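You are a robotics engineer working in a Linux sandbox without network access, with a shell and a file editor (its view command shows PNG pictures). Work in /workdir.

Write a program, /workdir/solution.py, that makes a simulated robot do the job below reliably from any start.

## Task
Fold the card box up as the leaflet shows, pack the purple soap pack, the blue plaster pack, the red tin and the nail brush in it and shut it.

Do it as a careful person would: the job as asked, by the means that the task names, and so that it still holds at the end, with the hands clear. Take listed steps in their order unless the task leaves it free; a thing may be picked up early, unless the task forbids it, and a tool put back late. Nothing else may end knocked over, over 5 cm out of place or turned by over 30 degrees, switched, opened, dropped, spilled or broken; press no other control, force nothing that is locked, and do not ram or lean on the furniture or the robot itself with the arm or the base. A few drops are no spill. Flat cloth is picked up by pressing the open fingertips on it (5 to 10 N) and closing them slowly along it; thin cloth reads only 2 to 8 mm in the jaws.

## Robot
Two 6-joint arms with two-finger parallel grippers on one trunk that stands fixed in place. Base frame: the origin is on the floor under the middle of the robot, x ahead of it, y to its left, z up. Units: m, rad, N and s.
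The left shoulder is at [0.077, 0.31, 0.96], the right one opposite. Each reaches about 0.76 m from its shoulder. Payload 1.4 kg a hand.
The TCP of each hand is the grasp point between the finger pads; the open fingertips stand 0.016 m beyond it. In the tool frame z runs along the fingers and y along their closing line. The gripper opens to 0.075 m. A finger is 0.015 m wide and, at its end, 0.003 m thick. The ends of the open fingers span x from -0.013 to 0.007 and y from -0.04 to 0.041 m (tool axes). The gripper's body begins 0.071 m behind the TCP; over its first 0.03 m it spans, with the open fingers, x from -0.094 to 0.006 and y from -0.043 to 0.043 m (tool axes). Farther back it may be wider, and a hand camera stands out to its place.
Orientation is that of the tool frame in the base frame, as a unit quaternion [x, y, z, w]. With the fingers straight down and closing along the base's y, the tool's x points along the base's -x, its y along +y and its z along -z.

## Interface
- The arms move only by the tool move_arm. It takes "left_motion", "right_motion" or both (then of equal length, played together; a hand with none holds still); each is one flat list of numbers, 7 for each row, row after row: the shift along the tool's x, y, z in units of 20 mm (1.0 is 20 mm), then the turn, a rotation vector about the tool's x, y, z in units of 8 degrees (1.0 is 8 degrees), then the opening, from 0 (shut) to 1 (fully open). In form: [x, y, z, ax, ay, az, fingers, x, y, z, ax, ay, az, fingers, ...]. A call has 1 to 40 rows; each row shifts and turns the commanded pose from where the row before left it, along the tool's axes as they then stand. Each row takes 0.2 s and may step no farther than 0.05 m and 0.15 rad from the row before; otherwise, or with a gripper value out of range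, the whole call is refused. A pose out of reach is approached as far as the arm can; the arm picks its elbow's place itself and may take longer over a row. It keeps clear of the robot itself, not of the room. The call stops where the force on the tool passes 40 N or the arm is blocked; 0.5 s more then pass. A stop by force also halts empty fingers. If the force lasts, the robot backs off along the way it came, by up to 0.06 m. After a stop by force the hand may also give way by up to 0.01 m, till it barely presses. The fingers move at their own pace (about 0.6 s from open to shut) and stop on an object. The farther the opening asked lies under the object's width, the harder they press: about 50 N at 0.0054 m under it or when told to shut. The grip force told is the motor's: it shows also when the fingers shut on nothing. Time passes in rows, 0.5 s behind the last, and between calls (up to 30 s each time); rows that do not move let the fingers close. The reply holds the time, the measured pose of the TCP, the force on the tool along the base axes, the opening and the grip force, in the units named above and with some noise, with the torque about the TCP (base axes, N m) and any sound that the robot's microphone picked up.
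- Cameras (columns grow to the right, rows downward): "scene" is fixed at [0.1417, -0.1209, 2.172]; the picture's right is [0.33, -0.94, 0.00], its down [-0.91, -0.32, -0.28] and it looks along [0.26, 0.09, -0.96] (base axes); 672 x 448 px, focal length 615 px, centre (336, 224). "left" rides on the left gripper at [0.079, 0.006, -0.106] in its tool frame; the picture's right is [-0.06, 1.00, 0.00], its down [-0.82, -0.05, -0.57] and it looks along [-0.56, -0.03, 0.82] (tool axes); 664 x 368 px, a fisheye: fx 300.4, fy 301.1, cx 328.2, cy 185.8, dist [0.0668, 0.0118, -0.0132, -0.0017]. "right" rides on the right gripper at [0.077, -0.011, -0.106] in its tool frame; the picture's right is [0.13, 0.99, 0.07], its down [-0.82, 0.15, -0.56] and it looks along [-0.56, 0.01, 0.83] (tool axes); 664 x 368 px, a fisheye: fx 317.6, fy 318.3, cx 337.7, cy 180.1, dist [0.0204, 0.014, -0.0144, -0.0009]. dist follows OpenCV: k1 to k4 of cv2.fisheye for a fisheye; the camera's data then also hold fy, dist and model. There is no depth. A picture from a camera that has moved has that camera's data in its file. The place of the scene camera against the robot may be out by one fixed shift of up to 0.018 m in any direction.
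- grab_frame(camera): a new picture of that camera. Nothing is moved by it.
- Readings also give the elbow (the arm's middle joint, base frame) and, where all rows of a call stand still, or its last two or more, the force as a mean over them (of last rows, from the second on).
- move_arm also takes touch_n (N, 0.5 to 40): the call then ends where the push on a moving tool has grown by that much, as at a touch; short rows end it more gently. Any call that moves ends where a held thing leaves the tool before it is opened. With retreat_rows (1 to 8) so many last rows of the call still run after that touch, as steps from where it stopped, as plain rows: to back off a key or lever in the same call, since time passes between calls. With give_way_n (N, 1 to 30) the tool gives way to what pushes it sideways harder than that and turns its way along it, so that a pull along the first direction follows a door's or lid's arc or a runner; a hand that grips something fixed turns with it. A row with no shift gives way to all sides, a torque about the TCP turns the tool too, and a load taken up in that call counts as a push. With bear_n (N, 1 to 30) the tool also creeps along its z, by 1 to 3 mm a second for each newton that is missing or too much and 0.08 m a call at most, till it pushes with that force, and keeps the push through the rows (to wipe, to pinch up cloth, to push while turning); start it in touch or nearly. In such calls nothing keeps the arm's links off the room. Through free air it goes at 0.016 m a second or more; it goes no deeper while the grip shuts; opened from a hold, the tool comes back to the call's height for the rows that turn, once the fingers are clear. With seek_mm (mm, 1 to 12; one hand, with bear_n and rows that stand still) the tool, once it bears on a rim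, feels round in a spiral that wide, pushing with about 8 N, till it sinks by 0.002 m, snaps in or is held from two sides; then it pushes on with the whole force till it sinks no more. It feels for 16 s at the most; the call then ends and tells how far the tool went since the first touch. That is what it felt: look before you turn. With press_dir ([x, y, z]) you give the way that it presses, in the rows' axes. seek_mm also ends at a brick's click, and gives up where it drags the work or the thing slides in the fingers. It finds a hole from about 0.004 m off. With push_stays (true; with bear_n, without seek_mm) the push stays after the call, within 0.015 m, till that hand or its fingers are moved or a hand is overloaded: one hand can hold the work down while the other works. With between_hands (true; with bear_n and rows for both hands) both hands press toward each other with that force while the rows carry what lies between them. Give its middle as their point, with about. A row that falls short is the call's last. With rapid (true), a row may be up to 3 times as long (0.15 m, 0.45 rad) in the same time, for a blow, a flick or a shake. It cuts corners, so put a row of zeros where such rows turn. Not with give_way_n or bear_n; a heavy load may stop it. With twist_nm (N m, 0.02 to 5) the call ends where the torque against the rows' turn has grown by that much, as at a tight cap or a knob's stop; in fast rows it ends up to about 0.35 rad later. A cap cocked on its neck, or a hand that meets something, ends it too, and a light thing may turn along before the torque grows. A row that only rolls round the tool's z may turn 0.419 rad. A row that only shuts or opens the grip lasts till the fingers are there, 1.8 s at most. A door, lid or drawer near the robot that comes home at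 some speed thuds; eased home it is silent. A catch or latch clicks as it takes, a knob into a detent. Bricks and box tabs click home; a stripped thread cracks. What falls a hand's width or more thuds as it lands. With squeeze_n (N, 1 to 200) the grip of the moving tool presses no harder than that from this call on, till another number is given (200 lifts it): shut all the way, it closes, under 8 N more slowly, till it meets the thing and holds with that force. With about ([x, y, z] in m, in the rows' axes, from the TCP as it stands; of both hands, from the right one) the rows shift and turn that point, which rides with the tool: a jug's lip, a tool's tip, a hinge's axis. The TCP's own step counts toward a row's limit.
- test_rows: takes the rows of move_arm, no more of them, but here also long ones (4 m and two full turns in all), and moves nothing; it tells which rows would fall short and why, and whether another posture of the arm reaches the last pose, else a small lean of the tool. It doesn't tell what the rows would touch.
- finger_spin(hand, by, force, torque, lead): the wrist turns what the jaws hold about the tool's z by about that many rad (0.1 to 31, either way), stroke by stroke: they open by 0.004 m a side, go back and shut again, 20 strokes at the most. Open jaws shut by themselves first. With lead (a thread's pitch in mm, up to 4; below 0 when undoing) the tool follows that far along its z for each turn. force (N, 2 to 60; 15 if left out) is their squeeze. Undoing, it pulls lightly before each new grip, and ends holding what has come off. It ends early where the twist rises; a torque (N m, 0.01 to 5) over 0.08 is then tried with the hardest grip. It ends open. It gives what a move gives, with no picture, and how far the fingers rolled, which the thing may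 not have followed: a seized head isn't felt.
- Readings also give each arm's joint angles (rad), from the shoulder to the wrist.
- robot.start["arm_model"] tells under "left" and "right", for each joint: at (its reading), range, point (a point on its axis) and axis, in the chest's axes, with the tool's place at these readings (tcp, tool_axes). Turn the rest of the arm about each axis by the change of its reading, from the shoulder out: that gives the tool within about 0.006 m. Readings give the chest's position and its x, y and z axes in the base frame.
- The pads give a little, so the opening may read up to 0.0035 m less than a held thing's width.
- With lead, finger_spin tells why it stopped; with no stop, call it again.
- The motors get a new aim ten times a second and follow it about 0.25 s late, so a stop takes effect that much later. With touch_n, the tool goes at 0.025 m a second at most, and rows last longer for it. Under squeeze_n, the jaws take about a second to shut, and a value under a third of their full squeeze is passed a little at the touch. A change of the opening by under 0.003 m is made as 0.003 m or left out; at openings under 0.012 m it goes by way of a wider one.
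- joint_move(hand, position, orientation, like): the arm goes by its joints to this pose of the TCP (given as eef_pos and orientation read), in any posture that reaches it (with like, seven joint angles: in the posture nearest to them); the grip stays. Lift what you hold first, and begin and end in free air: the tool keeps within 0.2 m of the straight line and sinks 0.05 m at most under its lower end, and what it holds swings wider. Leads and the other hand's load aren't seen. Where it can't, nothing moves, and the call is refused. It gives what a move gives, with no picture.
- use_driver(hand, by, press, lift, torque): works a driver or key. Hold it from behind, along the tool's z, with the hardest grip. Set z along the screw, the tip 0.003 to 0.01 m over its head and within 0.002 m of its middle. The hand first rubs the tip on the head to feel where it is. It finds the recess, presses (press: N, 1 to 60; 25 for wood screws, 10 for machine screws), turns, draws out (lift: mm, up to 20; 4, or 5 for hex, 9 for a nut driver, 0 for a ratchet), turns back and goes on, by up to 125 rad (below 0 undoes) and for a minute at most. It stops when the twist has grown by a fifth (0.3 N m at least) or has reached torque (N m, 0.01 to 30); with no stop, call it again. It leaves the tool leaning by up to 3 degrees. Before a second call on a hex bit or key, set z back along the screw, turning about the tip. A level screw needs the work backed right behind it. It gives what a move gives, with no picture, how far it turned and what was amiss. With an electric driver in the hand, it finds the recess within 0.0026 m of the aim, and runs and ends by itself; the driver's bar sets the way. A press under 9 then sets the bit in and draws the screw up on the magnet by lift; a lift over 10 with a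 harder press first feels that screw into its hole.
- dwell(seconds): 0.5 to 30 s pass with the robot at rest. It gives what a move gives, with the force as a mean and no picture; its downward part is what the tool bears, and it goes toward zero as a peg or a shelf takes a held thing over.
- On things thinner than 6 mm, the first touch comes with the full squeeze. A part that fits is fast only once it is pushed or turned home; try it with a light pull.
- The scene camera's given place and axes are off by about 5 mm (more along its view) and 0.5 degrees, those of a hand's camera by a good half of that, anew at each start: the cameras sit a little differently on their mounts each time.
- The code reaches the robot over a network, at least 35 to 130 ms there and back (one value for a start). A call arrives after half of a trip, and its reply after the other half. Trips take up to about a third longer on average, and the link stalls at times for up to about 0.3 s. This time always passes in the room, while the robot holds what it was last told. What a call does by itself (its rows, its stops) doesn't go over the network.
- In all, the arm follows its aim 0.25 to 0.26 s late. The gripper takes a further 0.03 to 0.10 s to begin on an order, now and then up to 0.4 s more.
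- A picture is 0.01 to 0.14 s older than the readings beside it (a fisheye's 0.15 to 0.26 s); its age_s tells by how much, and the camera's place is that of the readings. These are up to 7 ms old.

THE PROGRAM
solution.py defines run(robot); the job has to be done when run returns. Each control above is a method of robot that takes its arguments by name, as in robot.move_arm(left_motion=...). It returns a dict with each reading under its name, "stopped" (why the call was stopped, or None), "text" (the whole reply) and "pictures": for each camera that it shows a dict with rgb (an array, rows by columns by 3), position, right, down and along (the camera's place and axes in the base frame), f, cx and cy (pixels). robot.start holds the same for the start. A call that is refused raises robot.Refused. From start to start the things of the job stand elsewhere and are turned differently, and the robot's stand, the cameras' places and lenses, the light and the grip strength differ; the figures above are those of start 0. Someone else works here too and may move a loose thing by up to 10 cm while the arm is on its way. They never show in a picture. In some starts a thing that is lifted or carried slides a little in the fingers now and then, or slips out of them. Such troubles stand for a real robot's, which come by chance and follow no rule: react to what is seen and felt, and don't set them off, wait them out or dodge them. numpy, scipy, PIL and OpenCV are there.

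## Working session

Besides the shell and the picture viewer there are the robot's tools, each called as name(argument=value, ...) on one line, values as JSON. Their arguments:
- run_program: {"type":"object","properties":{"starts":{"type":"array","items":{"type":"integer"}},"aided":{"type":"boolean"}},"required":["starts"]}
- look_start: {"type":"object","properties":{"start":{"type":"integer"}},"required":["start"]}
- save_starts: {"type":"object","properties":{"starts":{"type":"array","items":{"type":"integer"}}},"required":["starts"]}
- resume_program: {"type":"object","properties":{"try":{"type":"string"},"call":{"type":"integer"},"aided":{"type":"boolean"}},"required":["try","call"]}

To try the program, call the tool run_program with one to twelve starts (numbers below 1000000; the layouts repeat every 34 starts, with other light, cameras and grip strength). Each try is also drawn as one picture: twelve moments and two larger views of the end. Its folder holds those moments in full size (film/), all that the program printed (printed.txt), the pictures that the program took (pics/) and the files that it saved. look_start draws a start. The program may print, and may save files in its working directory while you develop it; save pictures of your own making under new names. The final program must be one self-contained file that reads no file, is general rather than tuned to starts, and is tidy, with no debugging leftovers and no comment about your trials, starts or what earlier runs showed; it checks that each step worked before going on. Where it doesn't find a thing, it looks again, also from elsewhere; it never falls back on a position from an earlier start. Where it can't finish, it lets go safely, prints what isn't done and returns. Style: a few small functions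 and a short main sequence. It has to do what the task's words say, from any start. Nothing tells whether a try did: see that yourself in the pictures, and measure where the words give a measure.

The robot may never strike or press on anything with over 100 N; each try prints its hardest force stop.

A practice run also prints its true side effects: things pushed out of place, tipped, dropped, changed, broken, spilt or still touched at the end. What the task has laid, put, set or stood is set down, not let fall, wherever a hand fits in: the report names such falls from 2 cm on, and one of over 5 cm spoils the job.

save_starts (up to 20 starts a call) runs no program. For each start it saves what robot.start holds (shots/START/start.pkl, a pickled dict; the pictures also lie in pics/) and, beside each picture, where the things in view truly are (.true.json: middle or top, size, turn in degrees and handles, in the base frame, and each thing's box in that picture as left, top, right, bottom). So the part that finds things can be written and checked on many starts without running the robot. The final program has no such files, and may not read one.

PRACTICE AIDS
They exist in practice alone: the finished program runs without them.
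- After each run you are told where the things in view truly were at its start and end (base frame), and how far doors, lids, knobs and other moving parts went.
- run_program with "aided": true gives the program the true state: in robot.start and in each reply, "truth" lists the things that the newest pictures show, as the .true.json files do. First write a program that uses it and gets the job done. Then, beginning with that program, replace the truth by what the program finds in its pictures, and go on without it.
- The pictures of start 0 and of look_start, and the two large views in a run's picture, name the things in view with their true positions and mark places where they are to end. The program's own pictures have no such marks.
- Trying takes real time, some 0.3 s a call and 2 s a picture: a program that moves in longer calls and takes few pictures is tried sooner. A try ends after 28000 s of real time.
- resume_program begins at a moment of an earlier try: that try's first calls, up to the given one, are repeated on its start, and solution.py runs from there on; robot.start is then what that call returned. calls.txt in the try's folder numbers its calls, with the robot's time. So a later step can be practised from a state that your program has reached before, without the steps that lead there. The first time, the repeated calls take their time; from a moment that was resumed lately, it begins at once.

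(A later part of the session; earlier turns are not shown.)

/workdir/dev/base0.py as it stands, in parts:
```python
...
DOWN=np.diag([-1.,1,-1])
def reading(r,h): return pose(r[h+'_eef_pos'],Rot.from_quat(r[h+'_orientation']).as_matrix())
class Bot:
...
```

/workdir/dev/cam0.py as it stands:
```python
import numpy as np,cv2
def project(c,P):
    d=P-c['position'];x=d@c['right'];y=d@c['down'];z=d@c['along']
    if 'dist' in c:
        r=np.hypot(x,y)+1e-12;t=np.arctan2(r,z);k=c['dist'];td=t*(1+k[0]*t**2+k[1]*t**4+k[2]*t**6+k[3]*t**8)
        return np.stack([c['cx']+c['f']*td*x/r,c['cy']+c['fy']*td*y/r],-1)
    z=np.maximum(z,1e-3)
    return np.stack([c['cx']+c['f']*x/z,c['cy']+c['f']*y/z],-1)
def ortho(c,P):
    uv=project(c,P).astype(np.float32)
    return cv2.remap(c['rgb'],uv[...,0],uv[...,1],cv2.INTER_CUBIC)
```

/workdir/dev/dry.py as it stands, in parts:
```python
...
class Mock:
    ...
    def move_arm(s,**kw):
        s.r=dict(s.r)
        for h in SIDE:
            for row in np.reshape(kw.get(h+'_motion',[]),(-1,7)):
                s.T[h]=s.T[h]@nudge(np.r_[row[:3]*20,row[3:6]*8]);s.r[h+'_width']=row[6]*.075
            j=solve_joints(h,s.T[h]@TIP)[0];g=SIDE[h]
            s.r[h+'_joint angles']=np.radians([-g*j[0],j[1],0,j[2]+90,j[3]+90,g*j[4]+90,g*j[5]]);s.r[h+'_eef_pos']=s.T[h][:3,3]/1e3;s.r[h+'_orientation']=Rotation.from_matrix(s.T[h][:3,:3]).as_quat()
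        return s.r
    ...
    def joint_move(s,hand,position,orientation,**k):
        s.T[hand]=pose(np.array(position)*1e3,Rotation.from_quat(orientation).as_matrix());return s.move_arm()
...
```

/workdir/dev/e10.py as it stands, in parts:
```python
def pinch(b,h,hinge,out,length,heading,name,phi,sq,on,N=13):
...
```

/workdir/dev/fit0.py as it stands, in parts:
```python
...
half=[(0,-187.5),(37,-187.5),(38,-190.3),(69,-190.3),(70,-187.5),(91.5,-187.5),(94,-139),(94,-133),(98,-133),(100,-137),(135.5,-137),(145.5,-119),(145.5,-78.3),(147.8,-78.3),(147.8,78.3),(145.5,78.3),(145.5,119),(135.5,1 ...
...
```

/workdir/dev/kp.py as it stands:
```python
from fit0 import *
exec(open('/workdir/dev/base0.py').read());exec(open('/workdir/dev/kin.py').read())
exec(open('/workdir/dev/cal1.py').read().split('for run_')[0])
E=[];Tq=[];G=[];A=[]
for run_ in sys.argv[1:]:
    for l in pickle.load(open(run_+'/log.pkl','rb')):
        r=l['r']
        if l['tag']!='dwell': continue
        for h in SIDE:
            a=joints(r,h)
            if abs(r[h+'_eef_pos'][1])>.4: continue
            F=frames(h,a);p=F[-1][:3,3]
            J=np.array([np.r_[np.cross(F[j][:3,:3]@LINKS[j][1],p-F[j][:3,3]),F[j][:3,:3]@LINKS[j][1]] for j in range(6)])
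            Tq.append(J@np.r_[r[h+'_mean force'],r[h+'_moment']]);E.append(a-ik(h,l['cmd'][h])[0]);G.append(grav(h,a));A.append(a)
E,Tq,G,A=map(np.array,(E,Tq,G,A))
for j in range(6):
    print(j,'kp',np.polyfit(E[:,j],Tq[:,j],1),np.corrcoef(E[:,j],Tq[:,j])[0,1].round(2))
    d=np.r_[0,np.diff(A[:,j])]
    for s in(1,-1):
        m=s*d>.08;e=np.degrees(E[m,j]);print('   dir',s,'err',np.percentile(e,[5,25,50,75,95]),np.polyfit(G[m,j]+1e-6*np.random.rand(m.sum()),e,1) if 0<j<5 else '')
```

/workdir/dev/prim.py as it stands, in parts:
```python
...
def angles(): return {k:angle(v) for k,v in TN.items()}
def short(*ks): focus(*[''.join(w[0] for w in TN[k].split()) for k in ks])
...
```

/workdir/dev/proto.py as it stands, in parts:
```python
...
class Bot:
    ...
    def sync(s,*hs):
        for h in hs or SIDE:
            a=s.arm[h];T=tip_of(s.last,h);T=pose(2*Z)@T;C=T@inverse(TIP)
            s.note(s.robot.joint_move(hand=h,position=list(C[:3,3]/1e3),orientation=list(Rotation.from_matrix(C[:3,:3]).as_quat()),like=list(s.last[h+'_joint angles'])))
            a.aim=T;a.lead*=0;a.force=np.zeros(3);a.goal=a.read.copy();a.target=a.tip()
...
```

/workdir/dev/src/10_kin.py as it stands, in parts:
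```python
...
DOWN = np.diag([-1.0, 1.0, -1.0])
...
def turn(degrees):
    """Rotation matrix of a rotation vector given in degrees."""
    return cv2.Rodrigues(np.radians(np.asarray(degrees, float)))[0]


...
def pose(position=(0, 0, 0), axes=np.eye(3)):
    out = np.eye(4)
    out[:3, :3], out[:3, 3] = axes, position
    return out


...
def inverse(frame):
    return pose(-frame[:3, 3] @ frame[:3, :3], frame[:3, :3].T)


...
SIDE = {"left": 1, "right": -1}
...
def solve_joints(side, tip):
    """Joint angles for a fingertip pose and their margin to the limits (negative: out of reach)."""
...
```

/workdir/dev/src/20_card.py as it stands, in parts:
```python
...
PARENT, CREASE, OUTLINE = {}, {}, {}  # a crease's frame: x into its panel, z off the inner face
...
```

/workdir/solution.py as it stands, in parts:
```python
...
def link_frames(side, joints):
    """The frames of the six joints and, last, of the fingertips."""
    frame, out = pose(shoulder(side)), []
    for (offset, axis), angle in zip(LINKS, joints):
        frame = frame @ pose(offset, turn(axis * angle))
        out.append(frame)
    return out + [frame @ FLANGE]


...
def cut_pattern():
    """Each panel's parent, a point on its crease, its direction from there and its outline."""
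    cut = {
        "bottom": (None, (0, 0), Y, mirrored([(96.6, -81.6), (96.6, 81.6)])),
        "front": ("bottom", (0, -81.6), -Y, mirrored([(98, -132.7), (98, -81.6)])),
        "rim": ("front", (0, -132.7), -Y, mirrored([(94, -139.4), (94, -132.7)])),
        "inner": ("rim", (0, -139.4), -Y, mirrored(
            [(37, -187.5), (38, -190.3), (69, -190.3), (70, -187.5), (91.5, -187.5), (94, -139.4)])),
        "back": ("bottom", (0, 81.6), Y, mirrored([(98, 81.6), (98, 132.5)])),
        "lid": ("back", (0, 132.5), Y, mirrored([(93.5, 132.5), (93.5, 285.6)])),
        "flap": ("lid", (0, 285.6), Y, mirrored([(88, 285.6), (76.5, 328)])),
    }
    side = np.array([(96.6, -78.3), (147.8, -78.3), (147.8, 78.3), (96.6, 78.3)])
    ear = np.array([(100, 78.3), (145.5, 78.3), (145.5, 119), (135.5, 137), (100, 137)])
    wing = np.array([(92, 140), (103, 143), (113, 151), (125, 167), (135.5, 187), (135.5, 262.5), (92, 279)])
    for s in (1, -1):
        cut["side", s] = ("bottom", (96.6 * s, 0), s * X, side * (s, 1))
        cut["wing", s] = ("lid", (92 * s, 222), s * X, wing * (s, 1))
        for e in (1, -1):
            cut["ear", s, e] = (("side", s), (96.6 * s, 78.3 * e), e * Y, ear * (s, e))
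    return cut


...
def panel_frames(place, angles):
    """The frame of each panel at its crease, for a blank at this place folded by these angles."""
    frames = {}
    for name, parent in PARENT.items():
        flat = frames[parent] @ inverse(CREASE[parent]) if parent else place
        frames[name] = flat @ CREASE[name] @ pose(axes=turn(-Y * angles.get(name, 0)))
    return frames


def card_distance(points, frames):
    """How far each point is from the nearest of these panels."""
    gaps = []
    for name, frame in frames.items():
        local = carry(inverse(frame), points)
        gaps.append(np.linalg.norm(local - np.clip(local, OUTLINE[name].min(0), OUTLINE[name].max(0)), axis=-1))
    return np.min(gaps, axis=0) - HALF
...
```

```bash
cd /workdir/dev
cat > reach2.py <<'EOF'
exec(open('src/10_kin.py').read()+open('src/20_card.py').read())
from itertools import product
def grip(C,t,at,along,cam,r=34):
    return C@pose(axes=turn(-Y*(t-90)))@pose((0,at,r),turn(X*along)@turn(Z*-90*cam)@DOWN)
def best(B,name,AL=(-30,-15,0,15,30)):
    out=(0,'')
    for h,at,al,cam in product(SIDE,(-55,55),AL,(1,-1)):
        C=B@CREASE[name];t=85
        if solve_joints(h,C@pose((25,0,-34))@inverse(C)@grip(C,87,at,al,cam))[1]<2: continue
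        while t<165 and solve_joints(h,grip(C,t+5,at,al,cam))[1]>2: t+=5
        if t-abs(al)/100>out[0]: out=(t-abs(al)/100,f'{t}{h[0]}{al*cam:+d}')
    return out[1]
for x in(330,400,450,490):
    for y in(-200,-100,0,100):
        print(x,y,' | '.join(' '.join(f"{best(pose((x,y,742),turn(Z*w)),('side',s)):7s}" for s in(-1,1)) for w in(-45,-30,-15,0,15,30)))
EOF
python3 reach2.py
```

```text
330 -200 165r-15 165r+0  | 165r-30 165r+0  | 155r-30 165r+0  | 155r+30 165r+15 | 165l-30 165l-30 | 165l-15 165l-15
330 -100 165r+0  165r+0  | 165r-15 165r+0  | 160r-30 165r+0  | 155r+30 165r+0  | 165l-30 165l-15 | 165l-15 165l+0 
330 0 165r+0  165r+0  | 165r-15 165r+0  | 165r-30 165r+0  | 150l-30 165l+0  | 165l-30 165l+0  | 165l-15 165l+0 
330 100 165r+0  165l+15 | 165r-15 165r+0  | 165r-30 165l+15 | 155l+30 165l+0  | 160l-30 165l+0  | 165l-15 165l+0 
400 -200 165r-30 165r+0  | 155r-30 165r+0  | 150r+30 165r+0  | 145r+30 165r+30 | 145l-30 165r+30 | 165l-30 165l-30
400 -100 165r-15 165r+0  | 160r-30 165r+0  | 150r-30 165r+0  | 145r+30 165r-15 | 155l-30 165l-30 | 165l-30 165l-15
400 0 165r-15 165r+0  | 165r-30 165r+0  | 155r-30 165r-15 | 140l-30 160l-15 | 155l-30 165l-15 | 165l-30 165l+0 
400 100 165r-15 165r-15 | 165r-30 165r-15 | 155r-30 165r-30 | 145l+30 165l-15 | 150l-30 165l+0  | 160l-30 165l+0 
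450 -200 160r-30 165r+0  | 145r-30 165r+0  | 140r+30 160r+0  | 135r+30 160r+30 | 125r+0          | 165l-30 165l-30
450 -100 165r-30 165r+0  | 155r-30 165r+0  | 140r-30 165r-30 | 135r+30 160r+30 | 140l-30 165l-30 | 165l-30 165l-30
450 0 165r-15 165r+0  | 165r-30 165r-15 | 145r-30 160r-30 | 130l-30 160l+30 | 145l-30 160l-30 | 165l-30 165l-15
450 100 165r-15 165r-15 | 165r-30 165r-30 | 140r-30 165r-30 | 135l+30 160l+30 | 140l-30 165l-30 | 155l-30 165l+0 
490 -200 155r-30 165r+0  | 140r-30 165r-30 | 135r+30 160r+30 | 125r+15         | 120r+0          | 130l-30        
490 -100 165r-30 165r+0  | 150r-30 165r-15 | 135r-30 160r+15 | 130r+30         | 130l-30         | 155l-30 165l-30
490 0 165r-30 165r-15 | 155r-30 165r-30 | 135r-30         | 130l+30         | 135l-30         | 155l-30 165l-30
490 100 165r-30 165r-15 | 155r-30 165r-30 | 130r-30         | 130l+30         | 135l-30 160l+15 | 150l-30 165l-15
```

```bash
cd /workdir/dev; mkdir -p old; mv e[0-9]*.py prim.py proto.py geo*.py kin*.py kp.py base0.py reach*.py self*.py old/; cp src/10_kin.py old/10_kin_scalar.py
cat > src/10_kin.py <<'EOF'
from itertools import product

import cv2
import numpy as np
from scipy.ndimage import gaussian_filter1d, map_coordinates
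from scipy.optimize import least_squares
from scipy.spatial.transform import Rotation


class Trouble(Exception):
    """A step went wrong."""


# ---------------------------------------------------------------- poses (mm, degrees; single or stacked)

X, Y, Z = np.eye(3)
DOWN = np.diag([-1.0, 1.0, -1.0, 1.0])


def sin(degrees):
    return np.sin(np.radians(degrees))


def cos(degrees):
    return np.cos(np.radians(degrees))


def atan(y, x):
    return np.degrees(np.arctan2(y, x))


def length(v):
    return np.linalg.norm(v, axis=-1)


def unit(v):
    return v / (length(v)[..., None] + 1e-12)


def shift(x=0.0, y=0.0, z=0.0):
    out = np.tile(np.eye(4), np.broadcast(x, y, z).shape + (1, 1))
    out[..., 0, 3], out[..., 1, 3], out[..., 2, 3] = x, y, z
    return out


def turn(axis, degrees):
    cross, angle = np.zeros((4, 4)), np.asarray(degrees, float)[..., None, None]
    cross[[2, 0, 1], [1, 2, 0]] = axis
    cross = cross - cross.T
    return np.eye(4) + sin(angle) * cross + (1 - cos(angle)) * (cross @ cross)


def turn_of(frame):
    return Rotation.from_matrix(frame[:3, :3]).as_rotvec(degrees=True)


def nudge(move, twist):
    return shift(*move) @ turn(unit(twist), length(twist))


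def inverse(frame):
    return np.linalg.inv(frame)


def carry(frame, points):
    """Points given in a frame, in that frame's parent."""
    points = np.asarray(points, float)
    origin = frame[..., :3, 3] if points.ndim == 1 else frame[..., None, :3, 3]
    return points @ np.swapaxes(frame[..., :3, :3], -1, -2) + origin


def blend(a, b, share):
    step = inverse(a) @ b
    return a @ nudge(share * step[:3, 3], share * turn_of(step))


# ---------------------------------------------------------------- arm geometry

SIDE = {"left": 1, "right": -1}
LINKS = [((0, 0, 0), Z), ((20, 0, 0), Y), ((0, 0, 264), Y), ((245, 0, 60), Y), ((0, 0, -74), X), ((0, 0, 0), Z)]
LOW = np.array([-148.0, -88, -88, -178, -88, -118])
HIGH = np.array([148.0, 118, 85, -1, 88, 118])
TIP = shift(z=16)  # the fingertips' frame in the tool frame
FLANGE = shift(-44, 0, -166.3) @ DOWN @ TIP
JAW = 75.0
BULK = np.array(  # the arm as balls (link, centre, radius); the last three are the fingers
    [(6, x, y, -100, 15) for x in (-82, -44, -6) for y in (-32, 32)]
    + [(6, -44, 0, -135, 31), (6, 45, 0, -131, 12), (6, 88, 0, -133, 24), (6, -50, 0, -65, 12)]
    + [(4, 0, 0, -5, 34), (3, 69, 0, -76, 36), (3, 52, 0, -38, 32), (3, 5, 0, 0, 50)]
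    + [(2, x, 0, 60, 39) for x in (200, 150, 100, 50)]
    + [(6, -18, 0, -65, 26), (6, -15, 0, -38, 18), (6, -6, 0, -18, 12)],
    float,
)
RADIUS = BULK[:, 4]


def joints_of(reply, side):
    q, s = np.degrees(reply[side + "_joint angles"]), SIDE[side]
    return np.array([-s * q[0], q[1], q[3] - 90, q[4] - 90, s * (q[5] - 90), s * q[6]])


def tip_of(reply, side):
    twist = Rotation.from_quat(reply[side + "_orientation"]).as_rotvec(degrees=True)
    return nudge(1000 * np.array(reply[side + "_eef_pos"]), twist) @ TIP


def shoulder(side):
    return np.array([60.0, 300 * SIDE[side], 960])


def link_frames(side, joints):
    """The frames of the six joints and, last, of the fingertips."""
    frame, out = shift(*shoulder(side)), []
    for k, (offset, axis) in enumerate(LINKS):
        frame = frame @ shift(*offset) @ turn(axis, joints[..., k])
        out.append(frame)
    return out + [frame @ FLANGE]


def solve_joints(side, tips):
    """Joint angles for fingertip poses and their margin to the limits (negative: out of reach)."""
    flange = tips @ inverse(FLANGE)
    x, y, z = np.moveaxis(flange[..., :3, 3] - shoulder(side), -1, 0)
    m = turn(Z, -atan(y, x)) @ flange
    pitch = atan(m[..., 0, 2], m[..., 2, 2])
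    out, up = np.hypot(x, y) - 20 + 74 * sin(pitch), z + 74 * cos(pitch)
    span, upper, fore = np.hypot(out, up), 264, np.hypot(245, 60)
    bend = np.degrees(np.arccos(np.clip((span**2 - upper**2 - fore**2) / (2 * upper * fore), -1, 1)))
    lift = atan(out, up) - atan(fore * sin(bend), upper + fore * cos(bend))
    elbow = bend - atan(245, 60)
    sway, roll = -atan(m[..., 1, 2], length(m[..., 1, :2])), atan(m[..., 1, 0], m[..., 1, 1])
    joints = np.stack([atan(y, x), lift, elbow, pitch - lift - elbow, sway, roll], axis=-1)
    return joints, np.minimum(np.minimum(joints - LOW, HIGH - joints).min(-1), (upper + fore - span) / 2)
EOF
cat > src/20_card.py <<'EOF'


# ---------------------------------------------------------------- the blank
# Its frame: origin in the middle of the bottom, in the card's mid-plane, y toward the lid.

HALF = 1.5  # half the card's thickness
SIDES, WINGS = [("side", 1), ("side", -1)], [("wing", 1), ("wing", -1)]
EARS = [("ear", s, end) for end in (1, -1) for s in (1, -1)]


def mirrored(half):
    return half + [(-x, y) for x, y in half[::-1]]


def cut_pattern():
    """Each panel's parent, a point on its crease, its direction from there and its outline."""
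    tabbed = [(37, -187.5), (38, -190.3), (69, -190.3), (70, -187.5), (91.5, -187.5), (94, -139.4)]
    cut = {
        "bottom": (None, (0, 0), X, mirrored([(96.6, -81.6), (96.6, 81.6)])),
        "front": ("bottom", (0, -81.6), -Y, mirrored([(98, -132.7), (98, -81.6)])),
        "rim": ("front", (0, -132.7), -Y, mirrored([(94, -139.4), (94, -132.7)])),
        "inner": ("rim", (0, -139.4), -Y, mirrored(tabbed)),
        "back": ("bottom", (0, 81.6), Y, mirrored([(98, 81.6), (98, 132.5)])),
        "lid": ("back", (0, 132.5), Y, mirrored([(93.5, 132.5), (93.5, 285.6)])),
        "flap": ("lid", (0, 285.6), Y, mirrored([(88, 285.6), (76.5, 328)])),
    }
    side = np.array([(96.6, -78.3), (147.8, -78.3), (147.8, 78.3), (96.6, 78.3)])
    ear = np.array([(100, 78.3), (145.5, 78.3), (145.5, 119), (135.5, 137), (100, 137)])
    wing = np.array([(92, 140), (103, 143), (113, 151), (125, 167), (135.5, 187), (135.5, 262.5), (92, 279)])
    for s in (1, -1):
        cut["side", s] = ("bottom", (96.6 * s, 0), s * X, side * (s, 1))
        cut["wing", s] = ("lid", (92 * s, 225), s * X, wing * (s, 1))
        for end in (1, -1):
            cut["ear", s, end] = (("side", s), (96.6 * s, 78.3 * end), end * Y, ear * (s, end))
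    return cut


CUT = cut_pattern()
PARENT = {name: part[0] for name, part in CUT.items()}
# A crease's frame has x into its panel and z off the card's inner face.
CREASE = {name: shift(*at) @ turn(Z, atan(out[1], out[0])) for name, (_, at, out, _) in CUT.items()}
OUTLINE = {name: carry(inverse(CREASE[name]), np.pad(part[3], ((0, 0), (0, 1)))) for name, part in CUT.items()}
DEPTH = {name: outline[:, 0].max() for name, outline in OUTLINE.items()} | {"inner": 48.1}


def panel_frames(place, angles):
    """The frame of each panel at its crease, for a blank at this place folded by these angles."""
    frames = {}
    for name, parent in PARENT.items():
        flat = frames[parent] @ inverse(CREASE[parent]) if parent else place
        frames[name] = flat @ CREASE[name] @ turn(-Y, angles.get(name, 0))
    return frames


def card_distance(points, frames):
    """How far each point is from the nearest of these panels."""
    gap = np.full(points.shape[:-1], np.inf)
    for name, frame in frames.items():
        local = carry(inverse(frame), points)
        gap = np.minimum(gap, length(local - np.clip(local, OUTLINE[name].min(0), OUTLINE[name].max(0))))
    return gap - HALF


def springs_to(angle):
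    """Where a crease comes to rest after it was bent this far."""
    return 0.635 * angle - 14
EOF
cat > src/30_arm.py <<'EOF'


# ---------------------------------------------------------------- moving an arm

STIFFNESS = np.radians([80, 80, 80, 10, 10, 10])  # N m a degree
FRICTION = np.array([0.2, 0.18, 0.77, 0.63, 0.63, 0.5])  # degrees that a joint trails its aim


def step(tip, jaw, force=(0, 0, 0), lever=0.0):
    """A point of a path; the force is to be exerted that far from the middle along the closing line."""
    return tip, jaw, np.r_[force, np.cross(lever * tip[:3, 1], force) / 1000]


class Arm:
    """One arm. Its soft joints are aimed ahead by their friction and by the load that is wanted."""

    def __init__(self, robot, side):
        self.robot, self.side, self.other = robot, side, None
        self.error = np.zeros(15)  # of the joints' zeros, the shoulder's place and the camera's mount
        self.read(robot.start)
        self.jaw = self.width
        self.restart()

    def read(self, reply):
        self.reply, self.joints = reply, joints_of(reply, self.side)
        self.width = 1000 * reply[self.side + "_width"]

    def restart(self):
        self.aim, self.goal, self.target = tip_of(self.reply, self.side), self.joints, self.tip(self.joints)
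        self.lead, self.load = np.zeros(6), np.zeros(6)

    def tip(self, joints, error=None):
        error = self.error if error is None else error
        return shift(*error[6:9]) @ link_frames(self.side, joints + error[:6])[-1]

    def solve(self, tips):
        joints, _ = solve_joints(self.side, shift(*-self.error[6:9]) @ tips)
        joints = joints - self.error[:6]
        return joints, np.minimum(np.minimum(joints - LOW, HIGH - joints).min(-1), (joints[..., 2] + 64) / 2)

    def balls(self, joints):
        frames = link_frames(self.side, joints + self.error[:6])
        return np.stack([carry(frames[int(b[0])], b[1:4]) for b in BULK], axis=-2) + self.error[6:9]

    def levers(self, joints):
        """The joints' torques for each unit of force and moment at the fingertips."""
        *frames, tip = link_frames(self.side, joints)
        axes = np.array([frame[:3, :3] @ axis for frame, (_, axis) in zip(frames, LINKS)])
        return np.c_[np.cross(axes, tip[:3, 3] - np.array(frames)[:, :3, 3]) / 1000, axes]

    def drag(self, joints):
        """The shoulder's friction grows with the weight that it holds out."""
        frames = link_frames(self.side, joints)
        reach = [length((frames[k][:3, 3] - shoulder(self.side))[:2]) - 20 for k in (2, 3, 4, 6)]
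        return FRICTION + np.eye(6)[1] * abs(np.dot(reach, (1.2, 0.48, 1.2, 0.34))) / 1000

    def aim_for(self, tip, load):
        joints, margin = self.solve(tip)
        if margin < -5:
            raise Trouble(f"out of the {self.side} hand's reach")
        drag = self.drag(joints)
        lead = self.lead + 10 * (joints - self.goal)
        self.lead = np.clip(lead, np.minimum(-drag, self.lead), np.maximum(drag, self.lead))
        self.goal, self.target, self.load = joints, tip, load
        aim = joints + self.lead + self.levers(joints) @ load / STIFFNESS
        return link_frames(self.side, np.clip(aim, LOW, HIGH))[-1]

    def note(self, reply):
        for arm in (self, self.other):
            arm.read(reply)
        if reply["stopped"] or "out of reach" in reply["text"]:
            for arm in (self, self.other):
                arm.regain()
            raise Trouble(reply["stopped"] or f"the {self.side} hand fell short")

    def regain(self):
        """Make the commanded pose known again, after a call that was cut short."""
        at = {key: self.reply[f"{self.side}_{key}"] for key in ("eef_pos", "orientation", "joint angles")}
        self.restart()
        self.robot.joint_move(hand=self.side, position=at["eef_pos"], orientation=at["orientation"], like=at["joint angles"])

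    def send(self, aims, **options):
        """Play a list of (aim, jaw) as rows."""
        rows = []
        for aim, jaw in aims:
            whole = TIP @ inverse(self.aim) @ aim @ inverse(TIP)
            count = int(max(length(whole[:3, 3]) / 45, length(turn_of(whole)) / 8)) + 1
            marks = [blend(np.eye(4), whole, k / count) for k in range(count + 1)]
            for part in inverse(marks[:-1]) @ marks[1:]:
                rows.append([*part[:3, 3] / 20, *turn_of(part) / 8, np.clip(jaw / JAW, 0, 1)])
            self.aim, self.jaw = aim, jaw
        for k in range(0, len(rows), 40):
            self.note(self.robot.move_arm(**{self.side + "_motion": np.ravel(rows[k:k + 40]).tolist()}, **options))

    def move(self, *path, pace=25, **options):
        """Go through these steps in straight lines, pace mm a row."""
        aims, jaw = [], self.jaw
        for tip, opening, load in path:
            start, start_load, way = self.target, self.load, inverse(self.target) @ tip
            count = max(length(way[:3, 3]), abs(opening - jaw)) / pace, length(turn_of(way)) / min(6, pace)
            for share in np.linspace(0, 1, int(max(count)) + 2)[1:]:
                aim = self.aim_for(blend(start, tip, share), start_load + share * (load - start_load))
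                aims.append((aim, jaw + share * (opening - jaw)))
            jaw = opening
        self.send(aims + aims[-1:], **options)

    def grip(self, jaw, squeeze=200):
        self.send([(self.aim, jaw)] * 3, squeeze_n=squeeze)

    def settle(self, within=1.5):
        """Work off what the joints still lack."""
        for _ in range(4):
            if length((self.tip(self.joints) - self.target)[:3, 3]) < within:
                return
            lack, drag = self.goal - self.joints, self.drag(self.goal)
            lead = np.where(np.sign(lack) * self.lead > drag / 2, self.lead + lack, 0.75 * np.sign(lack) * drag)
            self.lead = np.clip(np.where(abs(lack) < 0.08, self.lead, lead), -2 * drag, 2 * drag)
            self.send([(self.aim_for(self.target, self.load), self.jaw)] * 2)

    def push(self):
        """The force that the fingertips exert, from how far the joints trail."""
        weight = 1 / (self.drag(self.joints) * STIFFNESS)
        torque = (solve_joints(self.side, self.aim)[0] - self.joints - self.lead) * STIFFNESS
        return np.linalg.lstsq(self.levers(self.joints)[:, :3] * weight[:, None], torque * weight, rcond=None)[0]

    def stance(self, points, lean=0, sway=0, roll=0):
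        """Fingers down at these points, leaning back toward the shoulder and sideways, and rolled."""
        x, y, z = np.moveaxis(np.asarray(points, float), -1, 0)
        bearing = atan(y - shoulder(self.side)[1], x - shoulder(self.side)[0])
        return shift(x, y, z) @ turn(Z, bearing) @ turn(-Y, lean) @ turn(X, sway) @ turn(Z, roll) @ DOWN
EOF
cat lay.py; python3 -c "
import json,glob
print([ (t['name']) for t in json.load(open(glob.glob('/workdir/shots/16/pics/*scene.true.json')[0]))['things']])"; python3 --version
```

```text
from cam0 import *
import pickle,json,glob
T=[]
for n in range(34):
    s=pickle.load(open(f'/workdir/shots/{n}/start.pkl','rb'));th=json.load(open(glob.glob(f'/workdir/shots/{n}/pics/*scene.true.json')[0]))['things']
    b=[t for t in th if t['name']=='card box'][0]
    x,y=np.mgrid[.9:.08:-.005,.65:-.65:-.005]
    im=ortho(s['pictures']['scene'],np.dstack([x,y,0*x+b['centre'][2]]))
    im=(255*(im/255)**.7).astype(np.uint8)
    for sy in(.3,-.3): cv2.circle(im,(int((.65-sy)/.005),int((.9-.06)/.005)),103,(255,255,255),1)
    cv2.putText(im,f"{n}: {b['centre'][0]*1e3:.0f},{b['centre'][1]*1e3:.0f} {b['yaw']:.0f}",(2,12),0,.45,(255,255,0),1)
    T.append(im)
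T+=[0*im]*1
cv2.imwrite('/workdir/v/lay.png',np.vstack([np.hstack(T[i:i+5]) for i in range(0,35,5)])[...,::-1])
['card box', 'purple soap pack', 'card box inside', 'blue plaster pack', 'red tin', 'nail brush', 'card box lid flap', 'card box inner wall', 'card box left front ear', 'card box wall top', 'card box left lid wing', 'card box front wall', 'card box lid']
Python 3.13.15
```

```bash
cd /workdir/dev; cat > src/60_bench.py <<'EOF'


# ---------------------------------------------------------------- the two arms at the table

TUCKED = np.array([0.0, 0, 5, -12, 0, 0])  # hand drawn in and up
CLEAR, AMPLE = 5.0, 14.0  # mm of room (or thirds of a degree to a joint's end) that do, and that are plenty


class Bench:
    """The arms, and what is known of the blank and the table."""

    def __init__(self, robot):
        self.robot, self.arms = robot, [Arm(robot, side) for side in SIDE]
        self.arms[0].other, self.arms[1].other = self.arms[::-1]
        self.place, self.angles, self.table = None, dict.fromkeys(PARENT, 0.0), None

    def frames(self, state=None, place=np.eye(4)):
        return panel_frames(place, self.angles | (state or {}))

    def room(self, arm, joints, place, state=None, fingers=True, avoid=None):
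        """The least room round the arm in these postures: to the table, the robot, the card and the balls to avoid."""
        count = len(RADIUS) - 3 * (not fingers)
        balls, radius = arm.balls(joints)[..., :count, :], RADIUS[:count]
        raised = {k: f for k, f in self.frames(state).items() if carry(f, OUTLINE[k])[:, 2].max() > 6}
        gap = card_distance(carry(inverse(place), balls), raised)
        gap = np.minimum(gap, balls[..., 2] - place[2, 3] + 30 * (np.arange(count) >= len(RADIUS) - 3))
        gap = np.minimum(gap, self.table.distance(balls))
        gap = np.minimum(gap, np.maximum(balls[..., 0] - 135, balls[..., 2] - np.where(abs(balls[..., 1]) < 230, 1250, 900)))
        if avoid is not None:
            apart = length(balls[..., None, None, :] - avoid.reshape(-1, len(RADIUS), 3)) - RADIUS
            gap = np.minimum(gap, apart.min((-1, -2)) - 15)
        return (gap - radius).min(-1)

    def rate(self, arm, ways, states, place, **checks):
        """The room that each way (poses in the blank's frame, one for each state of the card) leaves this arm."""
        joints, margin = arm.solve(place @ ways)
        score = np.minimum(3 * margin.min(-1), AMPLE)
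        for k, state in enumerate(states):
            ok = score > 0
            if ok.any():
                score[ok] = np.minimum(score[ok], self.room(arm, joints[ok, k], place, state, **checks))
        return score

    def choose(self, options, way, states, cost, arms=None, may_slide=True, **checks):
        """The best arm and option for a stroke; the blank is first slid elsewhere if none suits."""
        options, arms = list(options), arms or self.arms
        ways, costs = np.array([way(*option) for option in options]), np.array([cost(*option) for option in options])

        def scores(place):
            return np.array([self.rate(arm, ways, states, place, **checks) for arm in arms])

        for _ in range(3 * may_slide):
            if scores(self.place).max() >= CLEAR:
                break
            self.slide(self.nearest_place(lambda place: scores(place).max()))
        score = scores(self.place)
        if score.max() < 0:
            raise Trouble("no hand gets there")
        a, k = np.unravel_index(np.argmax(score - costs - 10 * np.maximum(CLEAR - score, 0)), score.shape)
        return arms[a], options[k]

    def nearest_place(self, score):
        moves = np.array(list(product(range(-140, 81, 20), range(-240, 241, 30), range(-64, 65, 8))))
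        best = CLEAR, None
        for dx, dy, yaw in moves[np.argsort(length(moves * (1, 1, 4)))]:
            place = shift(dx, dy) @ self.place @ turn(Z, yaw)
            if self.table.takes(self.frames(), self.place, place):
                best = max(best, (score(place), place), key=lambda pair: pair[0])
                if best[0] > 2 * CLEAR:
                    break
        if best[1] is None:
            raise Trouble("no place on the table suits")
        return best[1]

    def travel(self, arm, tip, jaw):
        """Go through free air, drawing the hand in as far as that takes."""
        start, end = arm.goal, arm.solve(tip)[0]
        best = None
        for tuck in (0, 0.2, 0.4, 0.7, 1):
            corners = [start, *(j + tuck * (TUCKED - j) * (0, 1, 1, 1, 1, 0) for j in (start, end)), end]
            path = np.concatenate([np.linspace(a, b, int(abs(b - a).max() / 5) + 2)[1:] for a, b in zip(corners, corners[1:])])
            room = self.room(arm, path, self.place, avoid=arm.other.balls(arm.other.joints))
            if best is None or room.min() > best[0] + 2:
                best = room.min(), path
            if room.min() >= min(25, room[0] - 1, room[-1] - 1):
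                break
        arm.move(*(step(pose, jaw) for pose in arm.tip(best[1])), pace=45)

    def park(self, *arms):
        for arm in arms or self.arms:
            rest = TUCKED + np.eye(6)[0] * 55 * SIDE[arm.side]
            if abs(arm.goal - rest).max() > 8:
                self.travel(arm, arm.tip(rest), arm.jaw)

    def press(self, arm, tip, jaw, force):
        self.travel(arm, shift(z=70) @ tip, jaw)
        arm.move(step(shift(z=12) @ tip, jaw))
        arm.move(step(tip, jaw), step(tip, jaw, force), pace=6)

    def lift(self, arm, height=70):
        tip = arm.tip(arm.joints)
        arm.move(step(tip, arm.jaw), step(shift(z=height) @ tip, arm.jaw), pace=14)

    def slide(self, place):
        """Slide the blank under the open fingertips, pressed on near a corner of its bottom so that it turns easily."""
        self.park()
        stops = np.array([blend(self.place, place, share) for share in np.linspace(0, 1, 4)])
        options = np.array(list(product((-55, 55), (-45, 45), range(0, 360, 20), (0, 15, 30))))
        x, y, heading, lean = options.T
        tips = shift(x, y, HALF) @ turn(Z, heading) @ turn(-Y, lean) @ DOWN
        score = [np.min([self.rate(arm, np.stack([tips, shift(z=70) @ tips], 1), [{}], stop) for stop in stops], 0) - lean / 8 for arm in self.arms]
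        a, k = np.unravel_index(np.argmax(score), np.shape(score))
        arm, pull = self.arms[a], 1.5 * unit(((place - self.place) @ tips[k])[:3, 3])
        self.press(arm, self.place @ tips[k], 60, -6 * Z)
        arm.move(*(step(stop @ tips[k], 60, pull - 6 * Z) for stop in stops), pace=5)
        self.lift(arm)
        self.look(arm)

    def hold(self, worker, way, spots, states, force):
        """The other hand pins the blank at the first of these spots that leaves the worker its way."""
        arm, local = worker.other, inverse(self.place)

        def poses(k, *stance):
            tip = arm.stance(carry(self.place, (*spots[k], HALF)), *stance)
            return [local @ tip] * len(states) + [local @ shift(z=70) @ tip]

        options = product(range(len(spots)), (5, 20, 35), (-25, 0, 25), (-70, -35, 0, 35, 70))
        _, option = self.choose(options, poses, states, lambda k, lean, sway, roll: k + np.hypot(lean, sway) / 20 + abs(roll) / 100,
                                [arm], False, avoid=worker.balls(worker.solve(self.place @ np.array(way))[0]))
        self.park(worker)
        self.press(arm, self.place @ poses(*option)[0], 2, force)
EOF
cat > src/70_fold.py <<'EOF'


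# ---------------------------------------------------------------- folding

def astride(name, along, slant, flip):
    """Poses with the jaws across a crease: inner fingertip at (u, z) from it, that wide open, tilted inward."""
    style = turn(X, slant) @ turn(Z, -90 * flip) @ DOWN
    return lambda u, z, width, tilt: CREASE[name] @ shift(u, along, z) @ turn(-Y, tilt) @ shift(width / 2) @ style


def on_face(radius, angle):
    return radius * cos(angle) - HALF * sin(angle), radius * sin(angle) + HALF * cos(angle)


def crack(bench, arm, name, pose, flip):
    """Pin a flat panel by its crease with one finger, clamp its edge with the other and tilt it up."""
    width = DEPTH[name] - 6

    def at(tilt, jaw, force, width=width, up=0):
        return step(bench.place @ shift(z=up) @ pose(*on_face(6, tilt + 3), width, tilt), jaw, -force * Z, -flip * lever)

    lever = 0.1 * width
    arm.move(at(-3, width + 5, 0, width + 5, 9))
    arm.settle()
    arm.move(*(at(-3, width + 5, force, width + 5) for force in (0, 13)), pace=5)
    arm.jaw = 0
    arm.move(*[at(-3, 0, 13)] * 2, squeeze_n=12)
    if arm.width < width - 7:
        raise Trouble("the fingers missed the edge")
    lever = width / 2
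    arm.move(*(at(tilt, 0, 13, arm.width) for tilt in (0, 18, 36, 54)), pace=3)
    if arm.width < width - 9:
        raise Trouble("the edge slipped")
    arm.jaw = arm.width
    arm.move(*(at(tilt, arm.width - 3, 7, arm.width) for tilt in (34, 15)), pace=6)
    arm.move(step(bench.place @ pose(*on_face(6, 18), width + 6, 5), width + 6, -7 * Z, -flip * lever), pace=6, squeeze_n=200)
    bench.angles[name] = 18


def scoop(bench, arm, name, pose, flip):
    """Close the jaws on a panel that is off the table, which stands it up between them. Gives the tips' height on it."""
    depth, angle = DEPTH[name], bench.angles[name]
    radius = max(6, depth - 17 / sin(angle + 3))
    width, bite = (depth - radius) * cos(angle + 3) + 3 * sin(angle), (depth - radius) * sin(angle + 3)

    def at(radius, angle, width, jaw, force, up=0):
        return step(bench.place @ shift(z=up) @ pose(*on_face(radius, angle), width, -3), jaw, -force * Z, -flip * width / 3)

    arm.move(at(radius, angle, width + 10, width + 10, 5), at(radius, angle, width, width - 3, 7), pace=5)
    for widths in np.array_split(np.linspace(width - 3, 3, 9)[1:], 3):
        arm.move(*(at(depth - np.hypot(bite, w + 2), atan(bite, w + 2) - 3, w, w * (w > 4), 6) for w in widths), pace=3)
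    return depth - bite


def take_wall(bench, name, most, spots):
    """Grip a wall that lies flat or leans outward, in a way that lets it be bent that far."""
    radius = DEPTH[name] - 15

    def way(*option):
        pose = astride(name, *option)
        return [pose(6, HALF, 50, -3), pose(6, 60, 50, 0), pose(3, 6, 42, 54), pose(*on_face(radius, most), 3, most - 90)]

    states = [{name: angle} for angle in (0, 0, 57, most)]
    arm, option = bench.choose(product(spots, SLANTS, (1, -1)), way, states, lambda _, slant, __: abs(slant) / 5, fingers=False)
    pose, flip = astride(name, *option), option[2]
    bench.park(arm.other)
    bench.travel(arm, bench.place @ pose(6, 70, 50, 0), 50)
    bench.look(arm)
    if bench.angles[name] < 10:
        crack(bench, arm, name, pose, flip)
    radius = scoop(bench, arm, name, pose, flip)
    return arm, inverse(CREASE[name] @ turn(-Y, 90)) @ pose(-HALF, radius, 3, 0)


SLANTS = (-30, -15, 0, 15, 30)


def guide(bench, arm, name, grip, states, force=4):
    """Lead a gripped panel through these states, let go of it in the last one and draw back."""
    tips = [bench.frames(state, bench.place)[name] @ grip for state in states]
    arm.move(*(step(tip, 0, -force * Z) for tip in tips), pace=5)
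    bench.angles |= states[-1]
    arm.move(step(tips[-1], 26), step(tips[-1] @ shift(z=-40), 26), pace=8)


def fold_wall(bench, name, most, spots):
    arm, grip = take_wall(bench, name, most, spots)
    course = [*np.linspace(90, most, 5), *np.linspace(most, springs_to(most), 5)]
    guide(bench, arm, name, grip, [{name: angle} for angle in course])
    bench.look(arm)


def fold_ear(bench, name, most=140):
    """Grip an ear from above and roll the wrist, while the other hand keeps the blank from turning."""
    _, s, end = name
    side, start = PARENT[name], bench.angles[name]
    course = [*np.linspace(start, most, 9), *np.linspace(most, springs_to(most), 5)]
    states = [{name: angle, side: min(bench.angles[side], 86)} for angle in course]

    def grip(slant, flip):
        return shift(33, -s * end * 34) @ turn(Z, slant) @ turn(X, 90 * s * end) @ turn(Z, 90 - 90 * flip) @ DOWN

    def way(*option):
        tips = [bench.frames(state)[name] @ grip(*option) for state in states[:9:2]]
        return tips + [tips[0] @ shift(z=-45), tips[2] @ shift(z=-40)]

    arm, option = bench.choose(product(SLANTS, (1, -1)), way, states[:9:2], lambda slant, flip: abs(slant) / 10 - flip, fingers=False)
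    bench.hold(arm, way(*option), [(0, 260), (0, -160), (0, 200), (0, -110)], [{}], -6 * Z)
    bench.travel(arm, bench.place @ way(*option)[5], 30)
    bench.look(arm)
    arm.move(step(bench.place @ way(*option)[0], 30), pace=12)
    arm.settle()
    arm.grip(0)
    guide(bench, arm, name, grip(*option), states, 0)
    bench.lift(arm.other)
    bench.look(arm)
EOF
cat > aid.py <<'EOF'

# ======== dev layer
import pickle,sys
class Tap:
    def __init__(s,robot): s._r=robot;s.start=robot.start;s.Refused=robot.Refused;s.log=[dict(name='start',kw={},r=s._strip(robot.start))];s.truth={};s._t(robot.start)
    def _strip(s,r): return {k:({c:{a:b for a,b in p.items() if a!='rgb'} for c,p in v.items()} if k=='pictures' else v) for k,v in r.items()}
    def _t(s,r):
        s.fresh=r.get('truth',[])
        for t in r.get('truth',[]): s.truth[t['name'].replace('card box ','')]=t
    def __getattr__(s,n):
        def f(**kw):
            r=getattr(s._r,n)(**kw);s.log.append(dict(name=n,kw=kw,r=s._strip(r)));s._t(r)
            if n!='grab_frame':
              for l in r['text'].split('\n'):
                if l and not l.startswith(('left_','right_','chest','time_s','stops so far','left joints allow','right joints allow')): print('   >>',l[:200])
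            return r
        return f
np.set_printoptions(suppress=True,precision=1,linewidth=220)
TN={'front':'front wall','rim':'wall top','inner':'inner wall','back':'back wall','lid':'lid','flap':'lid flap'}
for s,n in((1,'right'),(-1,'left')): TN.update({('side',s):n+' side',('wing',s):n+' lid wing',('ear',s,1):n+' back ear',('ear',s,-1):n+' front ear'})
AB={k:''.join(w[0] for w in v.split()) for k,v in TN.items()}
def I(v): return ','.join(str(int(round(x))) for x in v)
def true_angles(): return {k:TAP.truth.get(v,{'now':0})['now'] for k,v in TN.items()}
def box_true():
    t=TAP.truth['card box'];now={x['name'].replace('card box ',''):x for x in TAP.fresh}
    P={'left side':(-96.6,0),'right side':(96.6,0),'front wall':(0,-81.6),'back wall':(0,81.6)}
    a=np.array([(0,0)]+[P[k] for k in P if k in now]);c=1000*np.array([t['centre']]+[now[k]['pivot'] for k in P if k in now])
    x=least_squares(lambda x:np.r_[(carry(shift(x[0],x[1])@turn(Z,x[2]),np.c_[a,0*a[:,0]])-c)[:,:2].ravel(),x[2]-t['yaw']],[*c[0,:2],t['yaw']]).x
    return shift(x[0],x[1],BOXZ)@turn(Z,x[2])
BOXZ=742.5;LAST={};QUIET=('travel','lift')
def state(full=False):
    t=TAP.truth['card box'];now=dict(box=f"{I(1000*np.array(t['centre'][:2]))}/{t['yaw']:.0f}"+(f"t{t['tilt']}" if t['tilt'] else ''),**{AB[k]:int(round(v)) for k,v in true_angles().items()})
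    out=' '.join(f'{k}={v}' for k,v in now.items() if (v if full else LAST.get(k,0)!=v));LAST.update(now);return f'#{len(TAP.log)-1+CALL0} '+out
_move=Arm.move
def move(a,*p,**k):
    _move(a,*p,**k);who=sys._getframe(1).f_code.co_name
    if who in QUIET: return
    B=inverse(BENCH.place);T=B@a.tip(a.joints)
    print(f"{who} {state()} |{a.side[0]} {I(T[:3,3])} e{I((T-B@a.target)[:3,3])} F{I(B[:3,:3]@a.push())} w{a.width:.1f}")
Arm.move=move
_choose=Bench.choose
def choose(b,*a,**k):
    r=_choose(b,*a,**k);print('CHOSE',sys._getframe(1).f_code.co_name,r[0].side,r[1]);return r
Bench.choose=choose
class FakeTable:
    def distance(s,p): return 640-p[...,0]+.3*(p[...,2]-742)
    def takes(s,frames,a,b): return 360<b[0,3] and max(carry(b@f,OUTLINE[k])[:,0].max() for k,f in frames.items())<625
def look(b,arm=None):
    b.place=box_true();b.angles|=true_angles()
CALL0=0
def aided(robot,call=0):
    global BENCH,CALL0
    CALL0=call;Bench.look=look;BENCH=b=Bench(robot);b.table=FakeTable();b.look()
    b.arms[0].error[:9]=0.8,0.35,1.09,0.39,-0.18,1.23,5.57,-0.74,4.74
    b.arms[1].error[:9]=0.64,0.1,0.86,-3.48,-2.13,1.67,-8.97,2.07,5.29
    if call:
        for a in b.arms: a.regain()
    return b
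def run(robot):
    global TAP
    TAP=Tap(robot)
    try: main(TAP)
    except Exception:
        import traceback;print('\n'.join(l[:110] for l in traceback.format_exc().split('\n') if 'File' in l or 'Error' in l or 'Refused' in l or 'Trouble:' in l)[-600:])
    finally:
        if TAP.truth: print('END',state(True))
        pickle.dump(TAP.log,open('log.pkl','wb'));print(' '*3000)
EOF
cat > dry.py <<'EOF'
"""ideal kinematic dry run of solution.py; prints only problems"""
import sys,pickle,json,glob,io,contextlib,os,time
exec(open('/workdir/solution.py').read())
n=sys.argv[1]
class Mock:
    Refused=ValueError
    def __init__(s):
        s.start=pickle.load(open(f'/workdir/shots/{n}/start.pkl','rb'))
        s.start['truth']=[t for f in glob.glob(f'/workdir/shots/{n}/pics/*.true.json') for t in json.load(open(f))['things']]
        s.T={h:tip_of(s.start,h)@inverse(TIP) for h in SIDE};s.r=dict(s.start);s.r['text']='';s.sq=200
    def move_arm(s,**kw):
        s.r=dict(s.r);s.sq=kw.get('squeeze_n',s.sq)
        for h in SIDE:
            for row in np.reshape(kw.get(h+'_motion',[]),(-1,7)):
                s.T[h]=s.T[h]@nudge(row[:3]*20,row[3:6]*8);s.r[h+'_width']=row[6]*.075 if s.sq>100 else .042
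            j=solve_joints(h,s.T[h]@TIP)[0];g=SIDE[h]
            s.r[h+'_joint angles']=np.radians([-g*j[0],j[1],0,j[2]+90,j[3]+90,g*j[4]+90,g*j[5]]);s.r[h+'_eef_pos']=s.T[h][:3,3]/1e3;s.r[h+'_orientation']=Rotation.from_matrix(s.T[h][:3,:3]).as_quat()
        return s.r
    def dwell(s,**k): return s.r
    def test_rows(s,**k): return s.r
    def joint_move(s,hand,position,orientation,**k):
        s.T[hand]=nudge(np.array(position)*1e3,Rotation.from_quat(orientation).as_rotvec(degrees=True));return s.move_arm()
    def grab_frame(s,camera): return s.start
_look=look
def look(b,arm=None):
    if b.place is None: _look(b);b.angles|=globals().get('DRY',{})
_slide=Bench.slide
def slide(b,p): _slide(b,p);b.place=p;print('SLID',I(p[:3,3]),round(atan(p[1,0],p[0,0])))
Bench.slide=slide
os.chdir('/tmp');o=io.StringIO();t0=time.time()
with contextlib.redirect_stdout(o): run(Mock())
t=o.getvalue()
if len(sys.argv)>2: print('\n'.join(l for l in t.split('\n') if l[:4] in('CHOS','SLID')))
print("DRY FAIL",t.strip()[-450:]) if "Error" in t or 'Trouble' in t else print("dry ok",round(time.time()-t0))
EOF
cat > b.sh <<'EOF'
#!/bin/bash
cd /workdir/dev; cat src/[1-7]*.py aid.py $1.py > ../solution.py; python3 dry.py 16 $2
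EOF
cat > e1.py <<'EOF'
def main(robot):
    b=aided(robot)
    b.slide(shift(400,-60,BOXZ)@turn(Z,-20))
    for s in SIDES: fold_wall(b,s,152,(-50,0,50));print('==',state(True))
    for e in EARS: fold_ear(b,e);print('==',state(True))
    b.park()
EOF
./b.sh e1 v
```

```text
SLID 400,-60,742 -20
CHOSE take_wall right (-50, 0, -1)
SLID 420,-60,742 20
CHOSE take_wall left (0, 30, -1)
CHOSE fold_ear left (15, -1)
CHOSE hold right (1, 5, 0, 0)
CHOSE fold_ear right (15, 1)
CHOSE hold left (0, 5, 0, 0)
SLID 380,-90,742 12
CHOSE fold_ear right (-15, -1)
CHOSE hold left (0, 5, 0, 0)
CHOSE fold_ear right (0, 1)
CHOSE hold left (0, 5, 0, 0)
dry ok 2
```

run_program(starts=[16], aided=true)

```text
start 16: the program ran to its end; ended at 127 s after 43 calls; force stops 0; side effects: none; picture: runs/030_start16/film.png
truly, at the start (base frame, m): card box middle [0.412, -0.129, 0.742], turned 1.0 degrees; purple soap pack middle [0.484, 0.269, 0.752], turned 66.0 degrees; card box inside top [0.412, -0.127, 0.744], turned 1.0 degrees; blue plaster pack middle [0.373, -0.433, 0.75], turned -16.0 degrees; red tin middle [0.596, 0.329, 0.75], turned -70.0 degrees; nail brush middle [0.553, -0.408, 0.752], turned 9.0 degrees; card box lid flap middle [0.408, 0.178, 0.742], turned to 0.0 degrees (shut 90.0, open 0.0); card box inner wall middle [0.414, -0.294, 0.742], turned to -0.0 degrees (shut 90.0, open 0.0); card box left front ear middle [0.291, -0.238, 0.742], turned to -0.0 degrees (shut 90.0, open 0.0); card box wall top middle [0.414, -0.265, 0.742], turned to -0.0 degrees (shut 90.0, open 0.0); card box left lid wing middle [0.297, 0.082, 0.742], turned to 0.0 degrees (shut 90.0, open 0.0); card box front wall middle [0.413, -0.236, 0.742], turned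 to -0.0 degrees (shut 90.0, open 0.0); card box lid middle [0.409, 0.08, 0.742], turned to 0.0 degrees (shut 90.0, open 0.0)
truly, at the end (base frame, m): card box middle [0.409, -0.108, 0.743], turned -8.0 degrees; purple soap pack middle [0.489, 0.284, 0.752], turned 80.0 degrees; card box inside top [0.409, -0.106, 0.744], turned -8.0 degrees; blue plaster pack middle [0.373, -0.433, 0.75], turned -16.0 degrees; red tin middle [0.596, 0.329, 0.75], turned -70.0 degrees; nail brush middle [0.553, -0.408, 0.752], turned 9.0 degrees; card box left side middle [0.288, -0.09, 0.743], turned to 0.1 degrees (shut 90.0, open 0.0); card box left back ear middle [0.304, 0.015, 0.743], turned to 0.0 degrees (shut 90.0, open 0.0); card box back wall middle [0.425, -0.002, 0.743], turned to 0.0 degrees (shut 90.0, open 0.0); card box left front ear middle [0.273, -0.197, 0.743], turned to 0.0 degrees (shut 90.0, open 0.0); card box front wall middle [0.394, -0.214, 0.743], turned to 0.0 degrees (shut 90.0, open 0.0); card box right side middle [0.512, -0.123, 0.767], turned to 73.7 degrees (shut 90.0, open 0.0); card box left lid wing middle [0.329, 0.119, 0.743], turned to 0.1 degrees (shut 90.0, open 0.0); card box right back ear middle [0.528, -0.017, 0.767], turned to -1.1 degrees (shut 90.0, open 0.0); card box wall top middle [0.389, -0.243, 0.743], turned to 0.0 degrees (shut 90.0, open 0.0); card box lid middle [0.439, 0.099, 0.743], turned to -0.0 degrees (shut 90.0, open 0.0)
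truly, parts that move: card box lid flap turns from 90 (shut) to 0 (open) degrees: 0 at the start, 0 to 0 on the way, 0 at the end; card box inner wall turns from 90 (shut) to 0 (open) degrees: -0 at the start, -0 to -0 on the way, 0 at the end; card box left front ear turns from 90 (shut) to 0 (open) degrees: -0 at the start, -0 to -0 on the way, 0 at the end; card box wall top turns from 90 (shut) to 0 (open) degrees: -0 at the start, -0 to -0 on the way, 0 at the end; card box left lid wing turns from 90 (shut) to 0 (open) degrees: 0 at the start, 0 to 0.1 on the way, 0.1 at the end; card box front wall turns from 90 (shut) to 0 (open) degrees: -0 at the start, -0 to -0 on the way, 0 at the end; card box lid turns from 90 (shut) to 0 (open) degrees: 0 at the start, 0 to 0 on the way, -0 at the end; card box left side turns from 90 (shut) to 0 (open) degrees: 0 at the start, 0 to 0.1 on the way, 0.1 at the end
```

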